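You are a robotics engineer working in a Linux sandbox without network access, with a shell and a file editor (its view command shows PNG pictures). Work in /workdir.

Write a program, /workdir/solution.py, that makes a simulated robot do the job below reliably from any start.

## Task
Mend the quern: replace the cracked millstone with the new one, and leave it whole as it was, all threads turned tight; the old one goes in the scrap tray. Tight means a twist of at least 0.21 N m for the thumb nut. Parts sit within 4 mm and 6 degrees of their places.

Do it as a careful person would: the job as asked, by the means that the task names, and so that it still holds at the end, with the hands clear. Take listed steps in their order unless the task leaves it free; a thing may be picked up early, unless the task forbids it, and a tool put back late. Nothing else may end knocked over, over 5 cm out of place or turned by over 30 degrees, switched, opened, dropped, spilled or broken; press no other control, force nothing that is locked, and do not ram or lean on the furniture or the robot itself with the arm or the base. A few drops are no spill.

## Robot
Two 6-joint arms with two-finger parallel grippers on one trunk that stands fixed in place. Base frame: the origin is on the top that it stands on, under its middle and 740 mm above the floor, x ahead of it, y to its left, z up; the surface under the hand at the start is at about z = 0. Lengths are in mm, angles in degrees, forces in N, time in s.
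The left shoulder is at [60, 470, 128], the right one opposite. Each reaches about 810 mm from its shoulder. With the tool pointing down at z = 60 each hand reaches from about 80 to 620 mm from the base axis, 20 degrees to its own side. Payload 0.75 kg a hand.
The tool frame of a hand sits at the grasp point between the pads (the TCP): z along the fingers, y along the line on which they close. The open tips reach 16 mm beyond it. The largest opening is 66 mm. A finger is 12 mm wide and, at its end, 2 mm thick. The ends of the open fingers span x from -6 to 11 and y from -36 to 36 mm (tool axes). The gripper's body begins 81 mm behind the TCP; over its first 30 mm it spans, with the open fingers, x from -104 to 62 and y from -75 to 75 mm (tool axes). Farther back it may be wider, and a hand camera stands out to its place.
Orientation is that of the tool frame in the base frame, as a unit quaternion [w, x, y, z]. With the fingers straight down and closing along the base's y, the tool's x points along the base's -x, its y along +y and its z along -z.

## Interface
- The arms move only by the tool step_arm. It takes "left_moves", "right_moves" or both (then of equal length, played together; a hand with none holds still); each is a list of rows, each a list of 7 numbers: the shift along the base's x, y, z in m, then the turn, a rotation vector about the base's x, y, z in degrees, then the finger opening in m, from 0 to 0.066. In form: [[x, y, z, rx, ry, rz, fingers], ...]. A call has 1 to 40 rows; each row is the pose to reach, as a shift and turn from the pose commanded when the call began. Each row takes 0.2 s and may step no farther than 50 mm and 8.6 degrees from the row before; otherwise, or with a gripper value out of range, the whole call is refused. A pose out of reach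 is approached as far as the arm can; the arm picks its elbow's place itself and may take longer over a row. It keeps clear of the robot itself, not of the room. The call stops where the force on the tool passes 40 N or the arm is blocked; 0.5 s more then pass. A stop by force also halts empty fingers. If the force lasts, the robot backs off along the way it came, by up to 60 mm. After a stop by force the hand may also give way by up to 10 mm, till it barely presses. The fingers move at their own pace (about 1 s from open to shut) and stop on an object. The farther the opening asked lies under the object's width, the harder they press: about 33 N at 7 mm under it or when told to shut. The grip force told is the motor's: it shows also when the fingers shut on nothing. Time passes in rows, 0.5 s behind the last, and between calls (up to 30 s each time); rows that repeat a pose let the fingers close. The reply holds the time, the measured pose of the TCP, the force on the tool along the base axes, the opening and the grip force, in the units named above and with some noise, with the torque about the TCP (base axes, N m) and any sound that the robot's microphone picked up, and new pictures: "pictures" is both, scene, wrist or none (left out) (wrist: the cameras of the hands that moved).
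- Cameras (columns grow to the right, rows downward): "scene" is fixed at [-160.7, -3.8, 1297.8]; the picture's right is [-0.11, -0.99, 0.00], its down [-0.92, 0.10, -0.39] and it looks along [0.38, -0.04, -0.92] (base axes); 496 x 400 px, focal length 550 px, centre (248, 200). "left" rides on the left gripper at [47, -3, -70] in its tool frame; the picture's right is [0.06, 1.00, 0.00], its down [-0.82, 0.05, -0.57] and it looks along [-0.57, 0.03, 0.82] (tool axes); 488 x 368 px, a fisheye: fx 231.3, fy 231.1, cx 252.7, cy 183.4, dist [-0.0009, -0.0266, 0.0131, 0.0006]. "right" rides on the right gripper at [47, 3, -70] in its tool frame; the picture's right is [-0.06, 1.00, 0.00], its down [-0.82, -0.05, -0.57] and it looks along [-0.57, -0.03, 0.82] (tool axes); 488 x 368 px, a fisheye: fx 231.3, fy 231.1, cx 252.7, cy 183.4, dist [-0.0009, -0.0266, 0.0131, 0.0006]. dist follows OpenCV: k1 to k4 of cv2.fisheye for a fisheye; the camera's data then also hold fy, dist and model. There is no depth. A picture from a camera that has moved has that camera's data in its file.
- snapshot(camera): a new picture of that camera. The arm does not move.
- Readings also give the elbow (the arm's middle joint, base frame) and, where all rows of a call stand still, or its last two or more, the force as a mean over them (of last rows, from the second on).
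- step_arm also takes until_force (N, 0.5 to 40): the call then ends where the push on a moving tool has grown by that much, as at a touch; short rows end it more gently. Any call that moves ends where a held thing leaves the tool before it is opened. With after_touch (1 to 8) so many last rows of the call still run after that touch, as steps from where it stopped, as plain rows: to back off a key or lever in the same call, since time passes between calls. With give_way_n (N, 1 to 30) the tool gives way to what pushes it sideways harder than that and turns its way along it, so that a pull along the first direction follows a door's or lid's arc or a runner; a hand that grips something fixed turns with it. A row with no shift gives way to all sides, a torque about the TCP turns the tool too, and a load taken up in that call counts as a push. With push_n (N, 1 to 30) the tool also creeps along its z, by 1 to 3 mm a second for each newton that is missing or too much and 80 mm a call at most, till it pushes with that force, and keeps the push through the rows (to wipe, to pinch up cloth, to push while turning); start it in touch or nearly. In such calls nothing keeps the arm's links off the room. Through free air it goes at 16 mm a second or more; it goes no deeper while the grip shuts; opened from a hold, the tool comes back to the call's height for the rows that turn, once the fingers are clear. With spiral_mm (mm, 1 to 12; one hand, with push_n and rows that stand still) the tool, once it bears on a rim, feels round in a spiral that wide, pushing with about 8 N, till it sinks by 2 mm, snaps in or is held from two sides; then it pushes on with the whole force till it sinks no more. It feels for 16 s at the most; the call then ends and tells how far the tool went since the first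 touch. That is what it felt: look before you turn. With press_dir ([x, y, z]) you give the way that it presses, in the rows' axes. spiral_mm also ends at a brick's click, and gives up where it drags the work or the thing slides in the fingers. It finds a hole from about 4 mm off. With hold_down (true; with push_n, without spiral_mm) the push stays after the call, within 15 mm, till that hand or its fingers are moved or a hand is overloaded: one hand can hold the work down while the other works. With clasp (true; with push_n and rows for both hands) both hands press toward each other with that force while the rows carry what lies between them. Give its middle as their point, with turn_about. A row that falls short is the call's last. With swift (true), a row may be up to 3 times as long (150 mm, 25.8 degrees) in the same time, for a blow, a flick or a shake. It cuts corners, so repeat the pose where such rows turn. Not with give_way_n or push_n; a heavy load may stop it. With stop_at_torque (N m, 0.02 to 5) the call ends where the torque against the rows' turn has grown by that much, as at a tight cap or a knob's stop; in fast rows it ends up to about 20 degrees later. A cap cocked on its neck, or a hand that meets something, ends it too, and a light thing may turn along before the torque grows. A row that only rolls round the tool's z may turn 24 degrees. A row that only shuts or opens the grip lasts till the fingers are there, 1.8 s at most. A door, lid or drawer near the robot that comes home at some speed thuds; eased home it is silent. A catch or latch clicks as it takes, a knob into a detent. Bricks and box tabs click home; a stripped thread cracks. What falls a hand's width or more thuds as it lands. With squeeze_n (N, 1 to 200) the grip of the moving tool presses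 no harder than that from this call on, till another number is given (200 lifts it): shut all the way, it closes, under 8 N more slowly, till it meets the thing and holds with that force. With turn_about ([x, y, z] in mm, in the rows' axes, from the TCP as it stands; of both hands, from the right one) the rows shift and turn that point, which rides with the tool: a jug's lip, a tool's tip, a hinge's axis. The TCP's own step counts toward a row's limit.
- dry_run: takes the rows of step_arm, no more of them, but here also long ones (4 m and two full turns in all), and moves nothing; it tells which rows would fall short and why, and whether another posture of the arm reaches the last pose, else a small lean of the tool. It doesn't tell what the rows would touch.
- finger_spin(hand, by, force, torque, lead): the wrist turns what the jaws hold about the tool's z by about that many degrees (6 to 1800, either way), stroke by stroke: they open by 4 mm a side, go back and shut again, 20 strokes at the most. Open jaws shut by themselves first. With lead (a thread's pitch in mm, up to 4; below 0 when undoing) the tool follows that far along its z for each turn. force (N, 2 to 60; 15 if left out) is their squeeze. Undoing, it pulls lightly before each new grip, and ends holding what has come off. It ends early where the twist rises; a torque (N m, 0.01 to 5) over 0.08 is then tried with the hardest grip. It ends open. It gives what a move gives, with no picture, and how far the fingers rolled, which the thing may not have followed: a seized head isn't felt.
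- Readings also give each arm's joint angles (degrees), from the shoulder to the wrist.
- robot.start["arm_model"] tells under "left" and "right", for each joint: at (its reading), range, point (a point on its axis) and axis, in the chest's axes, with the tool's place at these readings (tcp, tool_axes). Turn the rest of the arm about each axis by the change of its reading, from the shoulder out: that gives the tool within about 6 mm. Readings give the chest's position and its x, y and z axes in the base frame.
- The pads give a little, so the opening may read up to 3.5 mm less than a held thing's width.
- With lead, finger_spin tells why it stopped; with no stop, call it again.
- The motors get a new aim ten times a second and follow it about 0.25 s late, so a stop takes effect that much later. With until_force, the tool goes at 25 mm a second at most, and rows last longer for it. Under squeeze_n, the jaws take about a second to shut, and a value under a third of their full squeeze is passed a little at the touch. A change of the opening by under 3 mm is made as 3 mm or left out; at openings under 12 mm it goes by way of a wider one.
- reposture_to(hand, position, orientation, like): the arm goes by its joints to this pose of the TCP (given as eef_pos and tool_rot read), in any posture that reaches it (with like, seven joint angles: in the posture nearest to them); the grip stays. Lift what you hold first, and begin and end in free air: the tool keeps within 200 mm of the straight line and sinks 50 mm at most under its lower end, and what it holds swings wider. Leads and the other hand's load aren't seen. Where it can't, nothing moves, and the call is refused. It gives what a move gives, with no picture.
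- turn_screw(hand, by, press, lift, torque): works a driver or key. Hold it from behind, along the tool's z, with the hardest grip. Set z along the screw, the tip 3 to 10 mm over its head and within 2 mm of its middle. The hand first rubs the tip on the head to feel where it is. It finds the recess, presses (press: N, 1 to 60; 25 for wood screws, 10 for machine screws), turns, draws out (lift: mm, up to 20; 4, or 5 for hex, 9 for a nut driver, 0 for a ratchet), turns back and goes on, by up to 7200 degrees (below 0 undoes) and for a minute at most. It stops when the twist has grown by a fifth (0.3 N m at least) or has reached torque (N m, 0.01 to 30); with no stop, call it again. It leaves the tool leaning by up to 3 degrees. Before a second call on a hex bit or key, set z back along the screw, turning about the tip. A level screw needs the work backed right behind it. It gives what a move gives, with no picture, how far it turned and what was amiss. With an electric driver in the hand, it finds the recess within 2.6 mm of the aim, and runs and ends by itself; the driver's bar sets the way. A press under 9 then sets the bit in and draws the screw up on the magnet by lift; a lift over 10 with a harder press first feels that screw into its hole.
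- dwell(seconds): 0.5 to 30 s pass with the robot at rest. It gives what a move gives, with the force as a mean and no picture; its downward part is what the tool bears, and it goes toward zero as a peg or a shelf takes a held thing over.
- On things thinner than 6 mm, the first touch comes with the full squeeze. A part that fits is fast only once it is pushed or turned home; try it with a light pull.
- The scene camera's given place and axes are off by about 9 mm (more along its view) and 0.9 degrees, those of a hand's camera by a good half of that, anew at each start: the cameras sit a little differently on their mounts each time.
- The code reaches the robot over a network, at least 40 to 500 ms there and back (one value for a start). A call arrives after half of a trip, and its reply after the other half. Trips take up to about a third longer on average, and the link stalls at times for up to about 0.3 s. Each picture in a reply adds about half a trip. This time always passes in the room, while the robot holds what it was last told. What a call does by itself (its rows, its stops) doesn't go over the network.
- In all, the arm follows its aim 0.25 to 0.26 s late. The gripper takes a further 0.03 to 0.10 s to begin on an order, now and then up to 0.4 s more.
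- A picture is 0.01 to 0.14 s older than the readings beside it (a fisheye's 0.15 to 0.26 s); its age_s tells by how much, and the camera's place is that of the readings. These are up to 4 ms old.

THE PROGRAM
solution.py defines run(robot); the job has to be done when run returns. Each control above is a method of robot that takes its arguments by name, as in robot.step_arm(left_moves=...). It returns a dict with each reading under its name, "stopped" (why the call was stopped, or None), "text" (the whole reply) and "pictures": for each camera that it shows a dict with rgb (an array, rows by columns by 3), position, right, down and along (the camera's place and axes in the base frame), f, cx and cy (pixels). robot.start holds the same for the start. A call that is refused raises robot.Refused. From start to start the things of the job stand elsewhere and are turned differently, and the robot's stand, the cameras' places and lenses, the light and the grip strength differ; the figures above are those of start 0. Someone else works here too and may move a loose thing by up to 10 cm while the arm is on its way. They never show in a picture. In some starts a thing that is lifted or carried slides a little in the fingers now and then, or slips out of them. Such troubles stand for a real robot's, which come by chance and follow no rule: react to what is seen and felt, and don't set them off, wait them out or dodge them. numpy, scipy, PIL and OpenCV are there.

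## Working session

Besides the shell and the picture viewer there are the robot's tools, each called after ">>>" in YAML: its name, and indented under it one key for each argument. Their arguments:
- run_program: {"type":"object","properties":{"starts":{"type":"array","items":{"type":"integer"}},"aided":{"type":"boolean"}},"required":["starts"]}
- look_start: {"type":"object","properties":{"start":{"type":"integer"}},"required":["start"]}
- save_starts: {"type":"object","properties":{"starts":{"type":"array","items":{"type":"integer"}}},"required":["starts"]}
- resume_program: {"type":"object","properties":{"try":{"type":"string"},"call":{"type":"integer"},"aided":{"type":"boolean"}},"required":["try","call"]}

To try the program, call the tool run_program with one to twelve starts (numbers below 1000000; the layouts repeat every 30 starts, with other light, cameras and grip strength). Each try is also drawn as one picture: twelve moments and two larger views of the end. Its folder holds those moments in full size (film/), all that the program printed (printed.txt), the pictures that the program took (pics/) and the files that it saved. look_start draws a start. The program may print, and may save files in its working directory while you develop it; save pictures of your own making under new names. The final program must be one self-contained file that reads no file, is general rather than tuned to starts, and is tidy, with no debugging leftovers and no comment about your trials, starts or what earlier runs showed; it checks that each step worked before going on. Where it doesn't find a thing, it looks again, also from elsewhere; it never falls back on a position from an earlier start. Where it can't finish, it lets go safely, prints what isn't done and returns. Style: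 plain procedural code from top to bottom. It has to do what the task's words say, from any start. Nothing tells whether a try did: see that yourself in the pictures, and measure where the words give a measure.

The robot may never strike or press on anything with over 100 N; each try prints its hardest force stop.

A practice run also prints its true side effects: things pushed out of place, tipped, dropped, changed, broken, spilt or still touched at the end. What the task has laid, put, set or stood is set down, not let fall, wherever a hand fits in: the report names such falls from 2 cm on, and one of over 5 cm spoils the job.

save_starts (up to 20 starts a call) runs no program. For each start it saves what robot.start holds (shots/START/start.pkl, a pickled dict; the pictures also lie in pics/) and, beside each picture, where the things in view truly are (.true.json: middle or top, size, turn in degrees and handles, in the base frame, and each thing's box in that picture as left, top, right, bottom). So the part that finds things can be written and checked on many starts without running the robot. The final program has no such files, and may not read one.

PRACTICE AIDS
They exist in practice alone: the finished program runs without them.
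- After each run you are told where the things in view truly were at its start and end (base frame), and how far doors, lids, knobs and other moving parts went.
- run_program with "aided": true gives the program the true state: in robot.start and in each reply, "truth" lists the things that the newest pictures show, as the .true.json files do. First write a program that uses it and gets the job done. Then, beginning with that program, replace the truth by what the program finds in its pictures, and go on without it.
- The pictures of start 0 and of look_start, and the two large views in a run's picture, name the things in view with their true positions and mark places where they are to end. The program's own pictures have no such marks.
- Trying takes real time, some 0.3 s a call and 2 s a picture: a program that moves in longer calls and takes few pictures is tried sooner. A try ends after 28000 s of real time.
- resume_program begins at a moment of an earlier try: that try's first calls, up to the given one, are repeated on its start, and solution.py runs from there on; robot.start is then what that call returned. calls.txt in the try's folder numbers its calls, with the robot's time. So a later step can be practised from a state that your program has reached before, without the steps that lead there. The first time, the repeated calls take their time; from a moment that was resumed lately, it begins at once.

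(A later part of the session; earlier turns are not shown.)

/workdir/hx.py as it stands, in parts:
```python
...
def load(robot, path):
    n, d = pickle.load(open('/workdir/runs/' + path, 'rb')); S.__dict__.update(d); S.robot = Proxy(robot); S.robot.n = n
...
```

>>> run_program:
  starts: [4]
  aided: true

```text
start 4: the program ran to its end; ended at 42 s after 241 calls; force stops 0; side effects: none; picture: runs/026_start4/film.png
truly, at the start (base frame, mm): quern base middle [360.0, 40.0, 75.0], turned -85.0 degrees; millstone middle [164.0, 147.0, 39.0], turned -139.0 degrees; quern crank middle [360.0, 47.0, 140.0], turned -85.0 degrees; thumb nut middle [359.0, 49.0, 130.0], turned -85.0 degrees; cracked millstone middle [359.0, 49.0, 94.0], turned -85.0 degrees; scrap top [265.0, -178.0, 15.0], turned -89.0 degrees; scrap tray middle [265.0, -178.0, 22.0], turned -89.0 degrees; quern board middle [331.0, 16.0, 6.0], turned -89.0 degrees; quern leaflet middle [654.0, 7.0, 133.0], turned -86.0 degrees
truly, at the end (base frame, mm): quern base middle [360.0, 40.0, 75.0], turned -85.0 degrees; millstone middle [164.0, 147.0, 39.0], turned -139.0 degrees; quern crank middle [360.0, 47.0, 140.0], turned -85.0 degrees; thumb nut middle [359.0, 49.0, 130.0], turned -85.0 degrees; cracked millstone middle [359.0, 49.0, 94.0], turned -85.0 degrees; scrap top [265.0, -178.0, 15.0], turned -89.0 degrees; scrap tray middle [265.0, -178.0, 22.0], turned -89.0 degrees
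dict_keys(['stopped', 'every row is in reach', 'truth', 'pictures']) every row is in reach
(163, 142, 138) ???..............
(163, 142, 55) ???..............
(163, 142, 220) ???..............
(117, 173, 55) ???##############
(117, 173, 138) ???##############
(130, 130, 138) ???##############
(200, 100, 138) ???..............
(160, 60, 138) ???..............
(200, 0, 138) ???..............
(240, 0, 138) ???..............
(120, 230, 138) ???..............
(163, 200, 138) ???..............
(213, 339, 138) ?................
(213, 339, 55) ?................
```

```bash
cd /workdir; python3 -c "
import pickle
o=pickle.load(open('runs/026_start4/dry.pkl','rb'))
for p,k,T,t in o:
    if k in(-160,0,100) and p in[(163,142,138),(117,173,55),(130,130,138),(160,60,138)]: print(p,k,t[:300])
"; grep "out of reach" runs/021_start{4,10,18}/log.txt | cut -c1-400 | sed 's/F=.*w=//' | head -12; python3 - <<'EOF'
import json
for k in range(20):
    t={t['name']:t for t in json.load(open(f'/workdir/shots/{k}/pics/000_scene.true.json'))['things']}
    print(k, t['millstone']['centre'][:2], t['millstone']['tilt'], t['thumb nut']['centre'][:2], t.get('scrap tray',{}).get('centre',[0,0])[:2], end=' | ')
EOF
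```

```text
(163, 142, 138) -160 left hand would fall short: row 2, 3 (row 2: joint 6 at its end (1 is at the shoulder); short by 1.0 mm and 25.0 degrees; another posture of the arm reaches the last pose)
(163, 142, 138) 0 every row is in reach
(163, 142, 138) 100 every row is in reach
(117, 173, 55) -160 left hand would fall short: row 2, 3 (row 2: joint 6 at its end (1 is at the shoulder); short by 1.0 mm and 25.0 degrees; no clear posture reaches the last pose from here; it does with the tool turned by [-15.0, 4.0, 0.0] degrees about the base axes)
(117, 173, 55) 0 left hand would fall short: row 3 (row 3: the arm would meet the robot's body; short by 16.0 mm and 2.0 degrees; no clear posture reaches the last pose from here; it does with the tool turned by [-3.0, 15.0, 0.0] degrees about the base axes)
(117, 173, 55) 100 left hand would fall short: row 3 (row 3: the arm would meet the robot's body; short by 25.0 mm and 4.0 degrees; no clear posture reaches the last pose from here; it does with the tool turned by [-14.0, 6.0, 0.0] degrees about the base axes)
(130, 130, 138) -160 left hand would fall short: row 2, 3 (row 2: joint 6 at its end (1 is at the shoulder); short by 1.0 mm and 25.0 degrees; no clear posture reaches the last pose from here; it does with the tool turned by [-15.0, 3.0, 0.0] degrees about the base axes)
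(130, 130, 138) 0 left hand would fall short: row 3 (row 3: the arm would meet the robot's body; short by 10.0 mm and 2.0 degrees; no clear posture reaches the last pose from here; it does with the tool turned by [-3.0, 15.0, 0.0] degrees about the base axes)
(130, 130, 138) 100 left hand would fall short: row 3 (row 3: the arm would meet the robot's body; short by 19.0 mm and 3.0 degrees; no clear posture reaches the last pose from here; it does with the tool turned by [-14.0, 6.0, 0.0] degrees about the base axes)
(160, 60, 138) -160 left hand would fall short: row 2, 3 (row 2: joint 6 at its end (1 is at the shoulder); short by 1.0 mm and 25.0 degrees; another posture of the arm reaches the last pose)
(160, 60, 138) 0 every row is in reach
(160, 60, 138) 100 every row is in reach
runs/021_start4/log.txt:333 step_arm t=540.0  r rows=9 at=[181.2 -55.4 134.8] tilt=[-21.8   1.5] j7=-18.8 25.8/32.5 # right hand out of reach, approached as far as the arm can: row 7 (row 7: the arm would meet the robot's body; short by 26.0 mm and 3.0 degrees)
runs/021_start4/log.txt:334 step_arm t=540.9  r rows=3 at=[181.3 -55.3 134.9] tilt=[-21.8   1.5] j7=-18.8 25.8/33.3 # right hand out of reach, approached as far as the arm can: row 1 (row 1: the arm would meet the robot's body; short by 26.0 mm and 3.0 degrees)
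runs/021_start4/log.txt:337 step_arm t=544.4  r rows=4 at=[180.8 -55.6 150.6] tilt=[-22.2   1.7] j7=-19.2 25.8/32.9 # right hand out of reach, approached as far as the arm can: row 1 (row 1: the arm would meet the robot's body; short by 10.0 mm and 0.0 degrees)
runs/021_start4/log.txt:375 step_arm t=598.8  r rows=9 at=[182.5 -41.9 136.9] tilt=[-21.8   2. ] j7=-17.6 25.9/33.8 # right hand out of reach, approached as far as the arm can: row 7 (row 7: the arm would meet the robot's body; short by 8.0 mm and 1.0 degrees)
runs/021_start4/log.txt:376 step_arm t=599.6  r rows=3 at=[182.8 -41.8 137. ] tilt=[-21.8   2. ] j7=-17.6 25.9/33.0 # right hand out of reach, approached as far as the arm can: row 1 (row 1: the arm would meet the robot's body; short by 17.0 mm and 2.0 degrees)
runs/021_start4/log.txt:379 step_arm t=602.9  r rows=4 at=[183.  -41.7 150. ] tilt=[-22.    2.1] j7=-18.0 25.9/32.7 # right hand out of reach, approached as far as the arm can: row 1 (row 1: the arm would meet the robot's body; short by 12.0 mm and 0.0 degrees)
runs/021_start4/log.txt:389 step_arm t=620.9  r rows=8 at=[ 150.  -101.8  144. ] tilt=[-19.9   7. ] j7=2.9 25.9/33.1 # right hand out of reach, approached as far as the arm can: row 7 (row 7: the arm would meet the robot's body; short by 5.0 mm and 0.0 degrees)
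runs/021_start4/log.txt:390 step_arm t=621.8  r rows=5 at=[ 149.  -102.6  139.3] tilt=[-19.9   7.2] j7=2.9 25.9/32.4 # right hand out of reach, approached as far as the arm can: row 1 (row 1: the arm would meet the robot's body; short by 19.0 mm and 1.0 degrees)
runs/021_start4/log.txt:393 step_arm t=624.5  r rows=5 at=[ 148.8 -102.7  139.3] tilt=[-19.9   7.2] j7=2.9 25.9/32.8 # right hand out of reach, approached as far as the arm can: row 1 (row 1: the arm would meet the robot's body; short by 6.0 mm and 1.0 degrees)
runs/021_start4/log.txt:397 step_arm t=628.2  r rows=5 at=[ 148.6 -103.2  139.6] tilt=[-19.9   7.4] j7=3.0 25.9/33.0 # right hand out of reach, approached as far as the arm can: row 1 (row 1: the arm would meet the robot's body; short by 7.0 mm and 1.0 degrees)
runs/021_start4/log.txt:401 step_arm t=632.0  r rows=3 at=[ 148.6 -104.4  140.1] tilt=[-20.1   7.3] j7=3.0 25.9/32.8 # right hand out of reach, approached as far as the arm can: row 1 (row 1: the arm would meet the robot's body; short by 12.0 mm and 1.0 degrees)
runs/021_start4/log.txt:487 step_arm t=768.1  l rows=20 at=[162.6 142.4 138.1] tilt=[ 1.9 -7. ] j7=-43.9 52.5/0.0 # left hand out of reach, approached as far as the arm can: row 20 (row 20: the arm would meet the robot's body; short by 0.0 mm and 9.0 degrees)
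0 [303.0, 202.0] 0 [311.0, -5.0] [244.0, -213.0] | 1 [151.0, 163.0] 0 [317.0, 51.0] [209.0, -151.0] | 2 [319.0, 292.0] 0 [309.0, 62.0] [251.0, -140.0] | 3 [317.0, 202.0] 0 [301.0, 43.0] [250.0, -147.0] | 4 [164.0, 147.0] 13 [359.0, 49.0] [265.0, -178.0] | 5 [177.0, 177.0] 0 [353.0, -44.0] [268.0, -263.0] | 6 [187.0, 289.0] 0 [245.0, 52.0] [226.0, -149.0] | 7 [158.0, 163.0] 0 [313.0, 59.0] [205.0, -114.0] | 8 [195.0, 199.0] 0 [357.0, 46.0] [270.0, -141.0] | 9 [184.0, 237.0] 0 [323.0, 29.0] [254.0, -211.0] | 10 [275.0, 271.0] 0 [295.0, 80.0] [263.0, -139.0] | 11 [203.0, 223.0] 0 [287.0, -22.0] [258.0, -212.0] | 12 [228.0, 187.0] 0 [286.0, -16.0] [267.0, -230.0] | 13 [185.0, 324.0] 0 [252.0, 81.0] [222.0, -131.0] | 14 [117.0, 173.0] 10 [333.0, 90.0] [272.0, -154.0] | 15 [127.0, 166.0] 12 [301.0, 3.0] [234.0, -200.0] | 16 [254.0, 285.0] 0 [294.0, 65.0] [269.0, -150.0] | 17 [147.0, 252.0] 0 [339.0, 12.0] [251.0, -199.0] | 18 [213.0, 339.0] 9 [300.0, 80.0] [276.0, -146.0] | 19 [290.0, 180.0] 0 [337.0, -28.0] [265.0, -263.0] | 
```

```bash
cd /workdir; wc -l src/*; cat build.sh; cat src/a_head.py src/b_pose.py src/c_motion.py
```

```text
   56 src/a_head.py
  146 src/b_pose.py
  158 src/c_motion.py
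  259 src/d_vision.py
  105 src/e_calib.py
  147 src/f_parts.py
  386 src/g_hands.py
  157 src/h_job.py
 1414 total
cd /workdir; cat $(ls src/[a-y]_*.py) > core.py
"""Mend the quern: nut and crank off, cracked stone to the tray, new stone on, crank and nut back.

Each arm first calibrates itself on pictures of the quern. Parts are found by fitting their
outlines to the pictures. Lengths are in mm, angles in degrees, poses are 4 x 4 matrices.
"""
from types import SimpleNamespace

import cv2
import numpy as np
from scipy.optimize import least_squares

HANDS = ("left", "right")
OPEN, JAWS, NUT_JAWS = 66.0, 52.0, 44.0      # finger openings: widest, round a part, round the mounted nut
STROKE = 160.0                 # the wrist rolls this far to either side
SEATED, TIGHT = 0.15, 0.36     # N m: the twist that ends a stroke, and the one that the nut is given
TIP = 16.0                     # the fingers reach this far beyond the TCP
BOARD_Z = 11.0
SLIDE = 28                     # pixels that an outline is slid in a search
DOWN = np.diag([-1.0, 1.0, -1.0, 1.0])

# Solids in a part's own frame, whose origin is the middle of its underside:
# ("box", x0, x1, y0, y1, z0, z1), ("rod", x, y, radius, z0, z1) and ("tube" or "lip", inner, outer, z0, z1).
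# A "spot" (given like a rod) is a round hole in a face, a "slot" (given like a box) a square one.
BASE = [("box", -78, 78, -78, 78, 0, 26.1), ("tube", 59, 63.3, 26.1, 47), ("lip", 56.1, 64.9, 45, 53.7),
        ("rod", 0, 0, 45.9, 26.1, 54), ("rod", 0, 0, 5, 54, 125.5)]
STONE = [("rod", 0, 0, 45, 0, 23), ("rod", 0, 0, 13, 23, 48.8), ("box", -8, 8, -8, 8, 48.8, 56.8),
         ("spot", 17.3, 10, 3.5, 23.2, 23.2), ("spot", -17.3, 10, 3.5, 23.2, 23.2), ("spot", 0, -20, 3.5, 23.2, 23.2)]
CRANK = [("box", -14.8, 14.8, -14.8, 14.8, 0, 9.1), ("slot", -8.2, 8.2, -8.2, 8.2, 9.1, 9.1),
         ("box", -63, 84.6, -7.8, 7.8, 0, 8), ("rod", -63.3, 0, 18.5, 0, 14.3), ("rod", 75.3, 0, 9.7, 24, 44.1)]
NUT = [("rod", 0, 0, 14.9, 2.5, 12.4), ("spot", 0, 0, 5.2, 12.6, 12.6)]
TRAY = [("box", -67.5, 67.5, -67.5, 67.5, 0, 22)]
STONE_SEAT, CRANK_SEAT, NUT_SEAT, SPINDLE_TOP = 54.0, 103.2, 112.2, 127.0     # heights over the base's underside

# A finger, as x, y (outward from its pad) and z in the tool frame: its end and the corners of its hull.
FINGER_END = [(8, 0, 16), (-2, 0, 16)]
FINGER_HULL = [(9, 0, 16), (-2.5, 0, 16), (9, 2, 16), (-16, 0, -70), (22, 0, -70), (22, 45, -55), (22, 34, -36)]
CAMERA_HULL = [(x, y, -55) for x in (35, 70) for y in (-20, 20)]

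SLACK = np.array([0.25, 1.6, 0.3, 0.1, 0.1, 0.4])    # friction band of each joint
SAG = np.array([0.0, 0.1, -0.45, 0.0, 0.0, 0.0])     # bend of each joint at 300 mm of lever

# Calibration views: lean, roll, swing round the quern and distance.
VIEWPOINTS = [(0, 0, 0, 170), (0, 80, 0, 0), (0, 160, 0, 0), (32, 150, 0, 0), (30, 50, 35, 0), (38, 0, 0, 170),
              (30, -50, -35, 0), (0, -150, 0, 0), (0, -70, 0, 0), (10, 0, 0, 0)]

S = SimpleNamespace()                                # what is known in this run


class Stuck(Exception):
    """A step that could not be done."""


class Slipped(Exception):
    """The held part has left the fingers."""


# ---------------------------------------------------------------- poses and kinematics

def pose(shift=(0, 0, 0), turn=(0, 0, 0)):
    T = np.eye(4)
    T[:3, :3] = cv2.Rodrigues(np.radians(np.array(turn, float)))[0]
    T[:3, 3] = shift
    return T


def step(v):
    return pose(v[:3], v[3:])


def up(z):
    return pose((0, 0, z))


def spin(angle):
    return pose(turn=(0, 0, angle))


def inv(T):
    return np.linalg.inv(T)


def put(T, points):
    return np.asarray(points, float) @ T[:3, :3].T + T[:3, 3]


def rotvec(R):
    v = np.array([R[2, 1] - R[1, 2], R[0, 2] - R[2, 0], R[1, 0] - R[0, 1]]) / 2
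    sine, cosine = np.linalg.norm(v), (R[0, 0] + R[1, 1] + R[2, 2] - 1) / 2
    if cosine < -0.9:
        return np.degrees(cv2.Rodrigues(R[:3, :3].copy())[0].ravel())
    return np.degrees(v * (np.arctan2(sine, cosine) / sine if sine > 1e-9 else 1.0))


def gap(A, B):
    """Shift and turn, in the outer frame, that take pose B to pose A."""
    return np.r_[A[:3, 3] - B[:3, 3], rotvec(A[:3, :3] @ B[:3, :3].T)]


def moved(T, v):
    M = pose(turn=v[3:]) @ T
    M[:3, 3] = T[:3, 3] + v[:3]
    return M


def wrap(angle, period=360.0):
    return (angle + period / 2) % period - period / 2


def yaw_of(T):
    return np.degrees(np.arctan2(T[1, 0], T[0, 0]))


def tilt_of(T):
    return np.degrees(np.arccos(np.clip(T[2, 2], -1, 1)))


def apart(A, B):
    return np.hypot(*(A[:2, 3] - B[:2, 3]))


def forward(arm, q):
    """Tool pose and Jacobian (per degree) at the joint angles q."""
    T, axes, points = np.eye(4), [], []
    for axis, point, angle in zip(arm.axes, arm.points, q - arm.zero):
        axes.append(T[:3, :3] @ axis)
        points.append(put(T, point))
        joint = pose(turn=axis * angle)
        joint[:3, 3] = point - joint[:3, :3] @ point
        T = T @ joint
    T = T @ arm.tool
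    return T, np.c_[np.radians(np.cross(axes, T[:3, 3] - np.array(points))), axes].T


def inverse(arm, T, q):
    """Joint angles near q for the tool pose T, or None."""
    for _ in range(40):
        now, J = forward(arm, q)
        change = np.linalg.solve(J.T @ J + 1e-4 * np.eye(6), J.T @ gap(T, now))
        q = q + change * min(1.0, 25.0 / (abs(change).max() + 1e-9))
        if abs(change).max() < 1e-3:
            return q if np.linalg.norm(gap(T, now)) < 0.1 else None
    return None


def bend(arm, q):
    return SAG * forward(arm, q)[1][2] / np.radians(300.0)


def true_pose(arm, q):
    return forward(arm, q + arm.offsets + bend(arm, q))[0]


def joints_for(arm, T):
    """Joint readings at which the tool truly is at T, or None if that is out of comfortable reach."""
    side = np.sign(arm.points[0][1])
    q = np.array([-side * heading(arm, T), 10.0, 90.0, 0.0, 70.0, 0.0])
    q = inverse(arm, T, q)
    if q is None:
        return None
    q = wrap(q - arm.offsets - bend(arm, q))
    margin = np.array([3, 5, 13, 3, 3, 3])
    return q if ((q > arm.limits[:, 0] + margin) & (q < arm.limits[:, 1] - margin)).all() else None


def heading(arm, T):
    d = T[:2, 3] - arm.points[0][:2]
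    return np.degrees(np.arctan2(d[1], d[0]))


def aim(arm, point, lean=0.0, roll=0.0):
    """Tool pose at a point: fingers down, leaning away from the shoulder, camera on the shoulder's side."""
    at = pose(point)
    return at @ spin(heading(arm, at)) @ pose(turn=(0, -lean, 0)) @ spin(roll) @ DOWN


def make_arm(hand, start):
    model, used = start["arm_model"][hand], [0, 1, 3, 4, 5, 6]
    chest = np.array(start["chest position"])
    tool = pose(np.array(model["tcp"]) + chest, rotvec(np.array(model["tool_axes"]).T))
    axes = np.array(model["axis"])[used]
    arm = SimpleNamespace(name=hand, tool=tool, axes=axes / np.linalg.norm(axes, axis=1, keepdims=True),
                          points=np.array(model["point"])[used] + chest, zero=np.array(model["at"])[used],
                          limits=np.array(model["range"])[used], offsets=np.zeros(6), slack=SLACK / 2,
                          fingers=OPEN, load=None, held=None)
    read_arm(arm, start)
    arm.command = arm.q
    arm.mount = inv(arm.read) @ camera_pose(start["pictures"][hand])
    return arm


def read_arm(arm, reply):
    w, *v = np.array(reply[arm.name + "_tool_rot"], float)
    size = np.linalg.norm(v)
    arm.read = pose(reply[arm.name + "_eef_pos"], np.array(v) / size * 2 * np.degrees(np.arctan2(size, w)))
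    rough = np.delete(reply[arm.name + "_joint angles"], 2)
    fine = inverse(arm, arm.read, rough)
    arm.q = rough if fine is None else fine
    arm.at = true_pose(arm, arm.q)
    arm.width = reply[arm.name + "_grip_width"]
    arm.force, arm.twist = reply[arm.name + "_wrist_force"], reply[arm.name + "_torque"][2]


# ---------------------------------------------------------------- motion

def call(control, **arguments):
    reply = getattr(S.robot, control)(**arguments)
    for arm in S.arms.values():
        read_arm(arm, reply)
        if arm.load is not None:
            arm.load.at = arm.at @ arm.held
    return reply


def lead(arm):
    """How far the command leads the joints, friction aside."""
    return arm.command - arm.q - arm.slack


def send(arm, goals, start=None, offset=None, **options):
    """Plays joint goals, one a row, and takes up each joint's friction ahead of its move.

    The command leads the goals by offset; if none is given, by as much as it leads the joints now."""
    last = arm.q if start is None else start
    origin, rows = forward(arm, arm.command)[0], []
    offset = lead(arm) + arm.q - last if offset is None else offset
    for q in goals:
        arm.slack = np.clip(arm.slack + 8 * (q - last), 0, SLACK)
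        arm.command, last = q + offset + arm.slack, q
        change = gap(forward(arm, arm.command)[0], origin)
        rows.append([*map(float, change / [1000, 1000, 1000, 1, 1, 1]), arm.fingers / 1000])
    reply = call("step_arm", **{arm.name + "_moves": rows}, pictures="none", **options)
    if reply["stopped"] or "out of reach" in reply["text"] or "push_n" in options:
        arm.command = arm.q + offset + arm.slack
    arm.slack = np.clip(arm.slack + last - arm.q, 0, SLACK)
    return reply


def path(arm, start, end, pace):
    """Joint goals that take the tool along a straight line, easing in at the end."""
    a, b = true_pose(arm, start)[:3, 3], true_pose(arm, end)[:3, 3]
    count, goals = int(np.linalg.norm(b - a) / pace) + 1, [start]
    for f in np.r_[np.arange(1, count), count - 0.3, count] / count:
        q = start + f * (end - start)
        straight = inverse(arm, pose(a + f * (b - a) - true_pose(arm, q)[:3, 3]) @ forward(arm, q)[0], q)
        q = q if straight is None or abs(straight - q).max() > 25 else straight
        change = forward(arm, q)[1] * (q - goals[-1])
        pieces = max(np.linalg.norm(change[:3].sum(1)) / 32, np.linalg.norm(change[3:].sum(1)) / 6,
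                     abs(q - goals[-1]).max() / 6)
        goals += list(np.linspace(goals[-1], q, int(pieces) + 2)[1:])
    return goals[1:]


def glide(arm, T, pace=25.0, **options):
    """Moves the tool straight to T. Returns the last reply."""
    end, start = joints_for(arm, T), arm.q
    if end is None:
        raise Stuck(f"the {arm.name} arm does not reach {np.round(T[:3, 3])}")
    goals = path(arm, start, end, pace)
    for k in range(0, len(goals), 20):
        reply = send(arm, goals[k:k + 20], start, **options)
        start = goals[k:k + 20][-1]
        if reply["stopped"]:
            break
    if arm.load is not None:
        check_load(arm)
    return reply


def settle(arm, T, across=0.6, along=1.0, tries=8):
    """Creeps to T, sparing the sticky shoulder and elbow where it can. Tells whether it got there."""
    weight = 1 / np.array([across, across, along, 0.7, 0.7, 0.7])
    for left in range(tries, -1, -1):
        error = gap(T, arm.at) * weight
        if max(np.hypot(*error[:2]), abs(error[2]), np.hypot(*error[3:5]), abs(error[5])) < 1:
            return True
        if left:
            J, options = forward(arm, arm.q)[1] * weight[:, None], []
            for moving in ([1, 1, 1, 1, 1, 1], [1, 0, 1, 1, 1, 1], [1, 1, 0, 1, 1, 1], [1, 0, 0, 1, 1, 1]):
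                change = np.linalg.lstsq(J * moving, error, rcond=None)[0]
                options.append((np.sum((error - J @ change) ** 2) + 0.3 * (moving[1] + moving[2]), change))
            change = 0.85 * min(options, key=lambda option: option[0])[1]
            count = 2 + int(np.linalg.norm(gap(T, arm.at)) / 5)
            send(arm, [arm.q + change * k / count for k in range(1, count + 1)])
    return False


def roll(arm, angle, pace=20.0, **options):
    """Turns the wrist alone; a positive angle is counter-clockwise from above."""
    turn = angle * np.sign(forward(arm, arm.q)[1][5, 5]) * np.eye(6)[5]
    calls = int(abs(angle) / 170) + 1
    for _ in range(calls):
        count = int(abs(angle) / calls / pace) + 1
        reply = send(arm, [arm.q + turn * k / count / calls for k in range(1, count + 1)], **options)
        if reply["stopped"]:
            break
    return reply


def rolled(arm):
    """How far the wrist stands from its middle, counter-clockwise from above."""
    return arm.q[5] * np.sign(forward(arm, arm.q)[1][5, 5])


def grip(arm, opening, squeeze=200):
    """Opens or shuts the fingers where the hand stands. Returns their width."""
    arm.fingers = opening
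    send(arm, [arm.q] * 2, squeeze_n=squeeze)
    return arm.width


def photo(arm=None):
    """A new view from a hand's camera, or from the scene camera."""
    call("dwell", seconds=0.5)
    camera = arm.name if arm else "scene"
    return make_view(S.robot.snapshot(camera=camera)["pictures"][camera], arm)


def leaned(arm, T):
    """The pose T, leaning away from the shoulder as far as the arm needs to reach it."""
    axis = spin(heading(arm, T))[:3, 1]
    for lean in range(0, 40, 3):
        if joints_for(arm, up(5) @ moved(T, np.r_[0, 0, 0, -lean * axis])) is not None:
            return moved(T, np.r_[0, 0, 0, -lean * axis])
    return T


def travel(arm, T, pace=28.0):
    """Takes the tool, and what it holds, to T over whatever stands between."""
    line = np.linspace(arm.at[:2, 3], T[:2, 3], 30)
    if np.linalg.norm(line[0] - line[-1]) > 12:
        near = np.linalg.norm(line - S.base.at[:2, 3], axis=1).min() < 170
        top = BOARD_Z + (65 if not near else CRANK_SEAT + 49 if S.crank.mounted else SPINDLE_TOP)
        height = top + 14 + (TIP if arm.load is None else arm.load.hang)
        for via in (arm.at, T):
            if via[2, 3] < height - 3:
                glide(arm, leaned(arm, up(height - via[2, 3]) @ via), pace)
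    glide(arm, T, pace if T[2, 3] > arm.at[2, 3] - 20 else 15)


def rest_pose(arm):
    return aim(arm, (290, 440 * np.sign(arm.points[0][1]), 250))


def withdraw(arm):
    """Takes a hand up and out to its side, clear of the work and of the scene camera's view."""
    if apart(arm.at, rest_pose(arm)) > 40:
        if arm.at[2, 3] < 200:
            glide(arm, leaned(arm, up(205 - arm.at[2, 3]) @ arm.at))
        glide(arm, rest_pose(arm), 32)


def align_command(arm):
    """Sets the arm's commanded pose anew, so that the program knows it exactly."""
    T = forward(arm, arm.command)[0]
    turn = np.radians(rotvec(T[:3, :3]))
    half = np.linalg.norm(turn) / 2
    call("reposture_to", hand=arm.name, position=T[:3, 3].tolist(),
         orientation=[float(np.cos(half)), *(np.sin(half) / 2 / half * turn).tolist()])
```

```bash
cd /workdir; cat src/d_vision.py src/e_calib.py
```

```text
# ---------------------------------------------------------------- cameras and outlines

def camera_pose(picture):
    return pose(picture["position"], rotvec(np.array([picture["right"], picture["down"], picture["along"]]).T))


def project(lens, P):
    """Pixels of points given in the camera's frame."""
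    r = np.hypot(P[..., 0], P[..., 1]) + 1e-9
    if lens.get("model") == "fisheye":
        angle = np.arctan2(r, P[..., 2])
        scale = angle * np.polyval([*lens["dist"][::-1], 1.0], angle ** 2) / r
    else:
        scale = 1 / np.maximum(P[..., 2], 1.0)
    return P[..., :2] * scale[..., None] * [lens["f"], lens.get("fy", lens["f"])] + [lens["cx"], lens["cy"]]


def ray(lens, pixel):
    v = (np.asarray(pixel, float) - [lens["cx"], lens["cy"]]) / [lens["f"], lens.get("fy", lens["f"])]
    r = np.hypot(v[..., 0], v[..., 1]) + 1e-9
    angle = np.arctan(r)
    if lens.get("model") == "fisheye":
        for _ in range(8):
            angle = r / np.polyval([*lens["dist"][::-1], 1.0], angle ** 2)
    return np.concatenate([v * (np.sin(angle) / r)[..., None], np.cos(angle)[..., None]], -1)


def make_view(picture, arm=None):
    """A picture with its camera's pose, a colour-stressed copy and the mask of its usable pixels."""
    rgb = np.asarray(picture["rgb"], np.float32)
    grey = rgb.mean(2, keepdims=True)
    view = SimpleNamespace(lens=picture, rgb=rgb, vivid=cv2.GaussianBlur(2 * rgb - grey, (0, 0), 0.7), arm=arm,
                           clear=np.zeros(rgb.shape[:2], np.uint8))
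    view.clear[3:-3, 3:-3] = 1
    if arm is None:
        view.at = S.scene_fix @ camera_pose(picture)
        return view
    view.q, view.at = arm.q, arm.at @ arm.mount
    rows, columns = np.indices(view.clear.shape)
    view.clear[np.hypot(columns - picture["cx"], rows - picture["cy"]) > 238] = 0
    for side in (-1, 1):
        P = put(inv(arm.mount), (np.array(FINGER_HULL, float) + [0, arm.width / 2, 0]) * [1, side, 1])
        ring = P[cv2.convexHull(np.float32(P[:, :2] / P[:, 2:]), returnPoints=False).ravel()]
        border = np.int32(project(picture, np.linspace(ring, np.roll(ring, -1, 0), 12, axis=1).reshape(-1, 3)))
        cv2.fillPoly(view.clear, [border], 0)
        cv2.polylines(view.clear, [border], True, 0, 7)
    return view


def usable(view, pixels):
    p = np.round(pixels).astype(int)
    return view.clear[p[..., 1].clip(0, view.clear.shape[0] - 1), p[..., 0].clip(0, view.clear.shape[1] - 1)] > 0


def circle(x, y, radius, z, count):
    a = np.arange(count) * 2 * np.pi / count
    return np.c_[x + radius * np.cos(a), y + radius * np.sin(a), np.full(count, z)], np.c_[-np.sin(a), np.cos(a), 0 * a]


def segment(a, b, count):
    a, b = np.array(a, float), np.array(b, float)
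    return a + (b - a) * (np.arange(count)[:, None] + 0.5) / count, np.tile((b - a) / np.linalg.norm(b - a), (count, 1))


def edges(solid, eye):
    """Points and directions along the edges and silhouettes of a solid."""
    kind, z0, z1 = solid[0], solid[-2], solid[-1]
    if kind in ("box", "slot"):
        x0, x1, y0, y1 = solid[1:5]
        corners, found = [(x0, y0), (x1, y0), (x1, y1), (x0, y1)], []
        for a, b in zip(corners, corners[1:] + corners[:1]):
            count = 3 + 5 * round(np.hypot(a[0] - b[0], a[1] - b[1]) / 20)
            found.append(segment((*a, z1), (*b, z1), count))
            if kind == "box":
                found += [segment((*a, z0), (*b, z0), count), segment((*a, z0), (*a, z1), 3)]
        return found
    if kind == "lip":
        P, along = circle(0, 0, (solid[1] + solid[2]) / 2, (z0 + z1) / 2, 60)
        out = np.cross(along, P - eye)
        out *= (solid[2] - solid[1]) / 2 / np.linalg.norm(out, axis=1, keepdims=True)
        return [(P + out, along), (P - out, along)]
    if kind == "spot":
        return [circle(*solid[1:5], 12)]
    x, y, radius = solid[1:4] if kind == "rod" else (0, 0, solid[2])
    found = [circle(x, y, radius, z, 60 if radius > 25 else 28) for z in ((z0, z1) if kind == "rod" else (z0,))]
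    for side in (-1, 1):
        a = np.arctan2(eye[1] - y, eye[0] - x) + side * np.arccos(min(1, radius / np.hypot(eye[0] - x, eye[1] - y)))
        rim = x + radius * np.cos(a), y + radius * np.sin(a)
        found.append(segment((*rim, z0), (*rim, z1), 6))
    return found


def between(start, d, low, high):
    d = np.where(abs(d) < 1e-9, 1e-9, d)
    return np.minimum((low - start) / d, (high - start) / d), np.maximum((low - start) / d, (high - start) / d)


def within(start, d, radius):
    a, b = (d[:, :2] ** 2).sum(1) + 1e-12, d[:, :2] @ start[:2]
    square = b * b - a * (start[:2] @ start[:2] - radius ** 2)
    root = np.sqrt(np.maximum(square, 0))
    return np.where(square > 0, (-b - root) / a, 9), np.where(square > 0, (-b + root) / a, 9)


def hidden(solids, eye, P):
    """Which points lie behind one of the solids, seen from the eye."""
    d, hit = P - eye, np.zeros(len(P), bool)
    for solid in solids:
        kind = solid[0]
        skin = 1.5 if kind == "lip" else 0.3
        spans = [between(eye[2], d[:, 2], solid[-2] + skin, solid[-1] - skin)]
        if kind == "box":
            spans += [between(eye[k], d[:, k], solid[1 + 2 * k] + skin, solid[2 + 2 * k] - skin) for k in (0, 1)]
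        elif kind == "rod":
            spans.append(within(eye - [solid[1], solid[2], 0], d, solid[3] - skin))
        elif kind in ("spot", "slot"):
            continue
        else:
            spans.append(within(eye, d, solid[2] - skin))
        enter, leave = np.max(spans, 0)[0].clip(0), np.min(spans, 0)[1].clip(None, 1)
        through = enter < leave
        if kind in ("tube", "lip"):
            hole = within(eye, d, solid[1] + skin)
            through &= (enter < hole[0]) | (leave > hole[1])
        hit |= through
    return hit


def outline(view, solids, T, others=()):
    """Visible edge points of a part at the pose T: in the part's frame, as pixels, and their normals."""
    to_camera = inv(view.at) @ T
    eye = inv(to_camera)[:3, 3]
    found = [edge for solid in solids for edge in edges(solid, eye)]
    P, along = np.vstack([e[0] for e in found]), np.vstack([e[1] for e in found])
    seen = ~hidden(solids, eye, P)
    for other, place in others:
        seen &= ~hidden(other, put(inv(place) @ T, eye), put(inv(place) @ T, P))
    return (P[seen], *pixels_and_normals(view.lens, to_camera, P[seen], along[seen]))


def pixels_and_normals(lens, to_camera, P, along):
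    pixels = project(lens, put(to_camera, P))
    tangent = project(lens, put(to_camera, P + 0.1 * along)) - pixels
    return pixels, tangent[:, ::-1] * [-1, 1] / (np.linalg.norm(tangent, axis=1, keepdims=True) + 1e-12)


def nearest_edges(image, pixels, normals, reach):
    """For each pixel the picture's edge along its normal, and how much that edge counts (0 to 1)."""
    s = np.arange(-reach - 1.5, reach + 1.51, 0.5)
    line = pixels[:, None] + normals[:, None] * s[None, :, None]
    aside = (normals[:, ::-1] * [-1, 1])[:, None]
    colour = sum(cv2.remap(image, np.float32(line + k * aside), None, cv2.INTER_LINEAR, borderMode=cv2.BORDER_REPLICATE)
                 for k in (-1.2, 0, 1.2)) / 3
    slope = np.linalg.norm(colour[:, 4:] - colour[:, :-4], axis=2) / np.sqrt(colour[:, 2:-2].mean(2).clip(0) + 15)
    before, here, after, s = slope[:, :-2], slope[:, 1:-1], slope[:, 2:], s[3:-3]
    score = ((here >= before) & (here > after)) * np.minimum(here, 3 + 0.2 * here) * np.exp(-0.85 * (s / reach) ** 2)
    pick = np.arange(len(pixels)), score.argmax(1)
    bow = np.minimum(before[pick] - 2 * here[pick] + after[pick], -1e-6)
    offset = s[pick[1]] + np.clip(0.25 * (before[pick] - after[pick]) / bow, -0.5, 0.5)
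    return pixels + normals * offset[:, None], (score[pick] > 0) * np.clip((here[pick] - 0.5) / 1.5, 0, 1)


def match(view, solids, T, reach, others=()):
    """Pairs a part's visible edge points with edges in the picture."""
    P, pixels, normals = outline(view, solids, T, others)
    keep = usable(view, pixels)
    if not keep.any():
        return P[keep], pixels[keep], normals[keep], np.zeros(0)
    found, weight = nearest_edges(view.vivid, pixels[keep], normals[keep], reach)
    return P[keep], found, normals[keep], weight


def misfit(lens, to_camera, pairs):
    P, found, normals, _ = pairs
    return ((project(lens, put(to_camera, P)) - found) * normals).sum(1)


def refine(views, solids, T, spread, others=(), prior=None, reaches=(8, 6, 4, 3, 3, 2, 2)):
    """Fits a part's pose to the views. spread: how far each of its six values may be from the prior's.

    Returns the pose and the share of its visible outline that the pictures confirm."""
    prior, stiffness = T if prior is None else prior, 4 / np.array(spread, float) ** 2
    for reach in reaches:
        pairs = [match(view, solids, T, reach, others) for view in views]
        weight = np.concatenate([p[3] for p in pairs])
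        if len(weight) < 8:
            return T, 0.0
        for _ in range(3):
            errors = [np.concatenate([misfit(view.lens, inv(view.at) @ T @ step(v), p) for view, p in zip(views, pairs)])
                      for v in np.vstack([np.zeros(6), 1e-3 * np.eye(6)])]
            error, J = errors[0], (np.array(errors[1:]) - errors[0]).T / 1e-3
            w = weight / (1 + (4 * error / reach) ** 2)
            drift = gap(inv(prior) @ T, np.eye(4))
            T = T @ step(-np.linalg.solve(J.T @ (J * w[:, None]) + np.diag(stiffness),
                                          J.T @ (w * error) + stiffness * drift))
    return T, np.mean((abs(error) < 0.9) * np.minimum(1, 3 * weight))


def likeness(view, part):
    """How well each pixel has the part's colour (0 to 1)."""
    logs = np.log(cv2.GaussianBlur(view.rgb, (0, 0), 1) + 6)
    ratios = logs[..., ::2] - logs[..., 1:2]
    return np.max([np.exp(-0.5 * (((ratios - tint[:2]) / tint[2:]) ** 2).sum(2)) for tint in part.tints], 0)


def painted(view, part, T):
    """How well the part's marks have its colour, if it is at T."""
    pixels = project(view.lens, put(inv(view.at) @ T, part.marks))
    column, row = np.round(pixels[usable(view, pixels)]).astype(int).T
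    return np.percentile(likeness(view, part)[row, column], 65) if len(row) else 0.0


def evidence(view, part):
    """Padded maps: how strong the picture's edges are in eight directions, and the part's colour."""
    image = cv2.GaussianBlur(view.vivid, (0, 0), 1)
    scale = 4 * np.sqrt(image.mean(2).clip(0) + 15)
    gx, gy, maps = cv2.Sobel(image, cv2.CV_32F, 1, 0), cv2.Sobel(image, cv2.CV_32F, 0, 1), []
    for a in np.arange(8) * np.pi / 8:
        across, along = gx * np.cos(a) + gy * np.sin(a), gy * np.cos(a) - gx * np.sin(a)
        maps.append(np.clip((np.linalg.norm(across, axis=2) - np.linalg.norm(along, axis=2)) / scale, 0, 1.5))
    maps = [np.where(view.clear > 0, m, 0.15).astype(np.float32) for m in maps + [likeness(view, part)]]
    return [np.pad(cv2.GaussianBlur(m, (0, 0), 1.5), 2 * SLIDE + 1, constant_values=0.15) for m in maps]


def slide(view, maps, part, T):
    """Slides the part's outline over the picture. Returns the best score and the pose there."""
    def mean(layers, pixels):
        corners = np.round(pixels).astype(int).clip(-SLIDE, np.array(view.clear.shape[::-1]) + SLIDE) + SLIDE + 1
        return sum(maps[k][v:v + 2 * SLIDE + 1:2, u:u + 2 * SLIDE + 1:2] for k, (u, v) in zip(layers, corners)) / len(pixels)

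    P, pixels, normals = outline(view, part.solids, T)
    marks = project(view.lens, put(inv(view.at) @ T, part.marks))
    directions = np.round(np.arctan2(normals[:, 1], normals[:, 0]) / np.pi * 8).astype(int) % 8
    score = mean(directions, pixels) * (0.3 + mean([8] * len(marks), marks))
    row, column = np.unravel_index(score.argmax(), score.shape)
    middle, eye = put(T, P.mean(0)), view.at[:3, 3]
    sight = view.at[:3, :3] @ ray(view.lens, project(view.lens, put(inv(view.at), middle)) + 2 * np.array([column, row]) - SLIDE)
    if sight[2] > -0.15:
        return 0.0, T
    return score.max(), pose(eye + sight * (middle[2] - eye[2]) / sight[2] - middle) @ T


def search(view, part, guesses, spread, others=(), allowed=lambda T: True):
    """The best fit of a part near any of the guesses: its pose and how sure it is (0 to 1)."""
    maps, hits = evidence(view, part), [(0, T) for T in guesses]
    for keep in (16, 5):
        hits = sorted((slide(view, maps, part, T) for _, T in hits), key=lambda hit: -hit[0] * allowed(hit[1]))[:keep]
    fits = [refine([view], part.solids, T, spread, others) for _, T in hits]
    return max(((T, share * min(1, 2.5 * painted(view, part, T)) * allowed(T)) for T, share in fits), key=lambda fit: fit[1])


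def around(view, part, centre, radius):
    """Upright guesses that cover a square round a point, at all turns of the part."""
    spacing = 1.6 * SLIDE * np.linalg.norm(view.at[:3, 3] - centre) / view.lens["f"]
    offsets = spacing * np.arange(-int(radius / spacing + 0.5), int(radius / spacing + 0.5) + 1)
    return [pose(centre + np.array([x, y, 0]), (0, 0, yaw)) for x in offsets for y in offsets
            for yaw in np.arange(0, part.period, 15)]


# ---------------------------------------------------------------- self-calibration

def finger_pairs(arm, views, mount, reach):
    """Pairs the ends of the open fingers with edges in a blend of the views, where only they stand still."""
    blend = cv2.GaussianBlur(np.float32(np.percentile([view.rgb for view in views], 70, axis=0)), (0, 0), 0.7)
    found = [segment(*(np.array(FINGER_END) + [0, OPEN / 2, 0]) * [1, side, 1], 30) for side in (-1, 1)]
    P, along = np.vstack([e[0][3:-3] for e in found]), np.vstack([e[1][3:-3] for e in found])
    pixels, normals = pixels_and_normals(views[0].lens, inv(mount), P, along)
    edge, weight = nearest_edges(blend, pixels, normals, reach)
    return P, edge, normals, weight


def adjust(views, fits):
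    """Finds the joint offsets and camera mounts of both arms and the quern's pose that explain the views.

    fits holds for each view the quern's pose in that camera's frame."""
    arms = list(S.arms.values())
    mounts, quern = [arm.mount for arm in arms], S.base.at
    bends = [bend(view.arm, view.q) for view in views]
    spread = np.r_[np.tile([1.5, 1.5, 1.5, 3, 3, 6, 6, 6, 6, 0.5, 0.5, 0.5], 2), 50, 50, 20]

    def unpack(x):
        placed = [step(x[12 * k + 6:12 * k + 12]) @ mount for k, mount in enumerate(mounts)]
        base = quern @ pose((x[24], x[25], 0), (0, 0, x[26]))
        eyes = [forward(view.arm, view.q + x[12 * k:12 * k + 6] + sag)[0] @ placed[k]
                for view, sag in zip(views, bends) for k in [HANDS.index(view.arm.name)]]
        return placed, base, eyes

    def pose_errors(x):
        _, base, eyes = unpack(x)
        errors = [gap(eye @ fit @ up(80), base @ up(80)) * [1, 1, 1, 2, 2, 2] for eye, fit in zip(eyes, fits)]
        return np.r_[np.ravel(errors), x / spread]

    def edge_errors(x):
        placed, base, eyes = unpack(x)
        errors = [misfit(view.lens, inv(eye) @ base, p) * p[3] for view, eye, p in zip(views, eyes, pairs)]
        errors += [misfit(own[0].lens, inv(mount), p) * p[3] for own, mount, p in zip(by_arm, placed, tips)]
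        return np.concatenate(errors + [x / spread])

    x = least_squares(pose_errors, np.zeros(27), loss="soft_l1", max_nfev=12).x
    by_arm = [[view for view in views if view.arm is arm] for arm in arms]
    for reach in (6, 4, 2, 2):
        placed, base, eyes = unpack(x)
        for view, eye in zip(views, eyes):
            view.at = eye
        pairs = [match(view, S.whole.solids, base, reach) for view in views]
        tips = [finger_pairs(arm, own, mount, reach + 1) for arm, own, mount in zip(arms, by_arm, placed)]
        x = least_squares(edge_errors, x, loss="cauchy", f_scale=reach / 3, max_nfev=4).x
    placed, S.base.at, eyes = unpack(x)
    for k, arm in enumerate(arms):
        arm.offsets, arm.mount = x[12 * k:12 * k + 6], placed[k]
        arm.at = true_pose(arm, arm.q)
    for view, eye in zip(views, eyes):
        view.at = eye
    return [np.mean((abs(misfit(view.lens, inv(view.at) @ S.base.at, p)) < 1) & (p[3] > 0.2)) for view, p in zip(views, pairs)]


def viewpoint(arm, target, lean, roll, swing, distance):
    """A tool pose that points at the target from a distance, leaning at least so much."""
    for lean in np.arange(lean, 50, 3):
        T = pose(target) @ spin(swing) @ pose(-target) @ aim(arm, target, lean, roll)
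        T = T @ up(-max(distance, (220 - target[2]) / -T[2, 2]))
        if joints_for(arm, T) is not None:
            return T
    return None


def find_quern():
    """The whole quern's rough pose in the scene camera's picture, and that view."""
    for _ in range(3):
        view = photo()
        guesses = around(view, S.whole, np.array([300, 0, BOARD_Z]), 190)
        T, sure = search(view, S.whole, guesses, [30, 30, 0.1, 0.1, 0.1, 10])
        if sure > 0.45:
            return T, view
    raise Stuck("the quern was not found")


def calibrate():
    """Looks at the quern from all round with each hand, and finds where the hands and the quern truly are."""
    for _ in range(3):
        S.base.at, overview = find_quern()
        rough, views, fits = S.base.at, [], []
        guesses = [rough @ pose((x, y, z), (0, 0, yaw)) for x in (-28, 0, 28) for y in (-28, 0, 28)
                   for z in (-14, 0, 14) for yaw in (-7, 0, 7)]
        for arm in S.arms.values():
            for angles in VIEWPOINTS:
                T = viewpoint(arm, put(rough, (0, 0, 90)), *angles)
                if T is None:
                    continue
                glide(arm, T, 35)
                view = photo(arm)
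                fit, sure = search(view, S.whole, guesses, [20, 20, 20, 6, 6, 8])
                if sure > 0.3:
                    views.append(view)
                    fits.append(inv(view.at) @ fit)
            withdraw(arm)
        if min(sum(view.arm is arm for view in views) for arm in S.arms.values()) >= 6:
            shares = adjust(views, fits)
            if np.sort(shares)[1] > 0.45:
                S.scene_fix = pose(S.base.at[:3, 3] - rough[:3, 3]) @ S.scene_fix
                return views, shares
    raise Stuck("the hands could not be calibrated on the quern")
```

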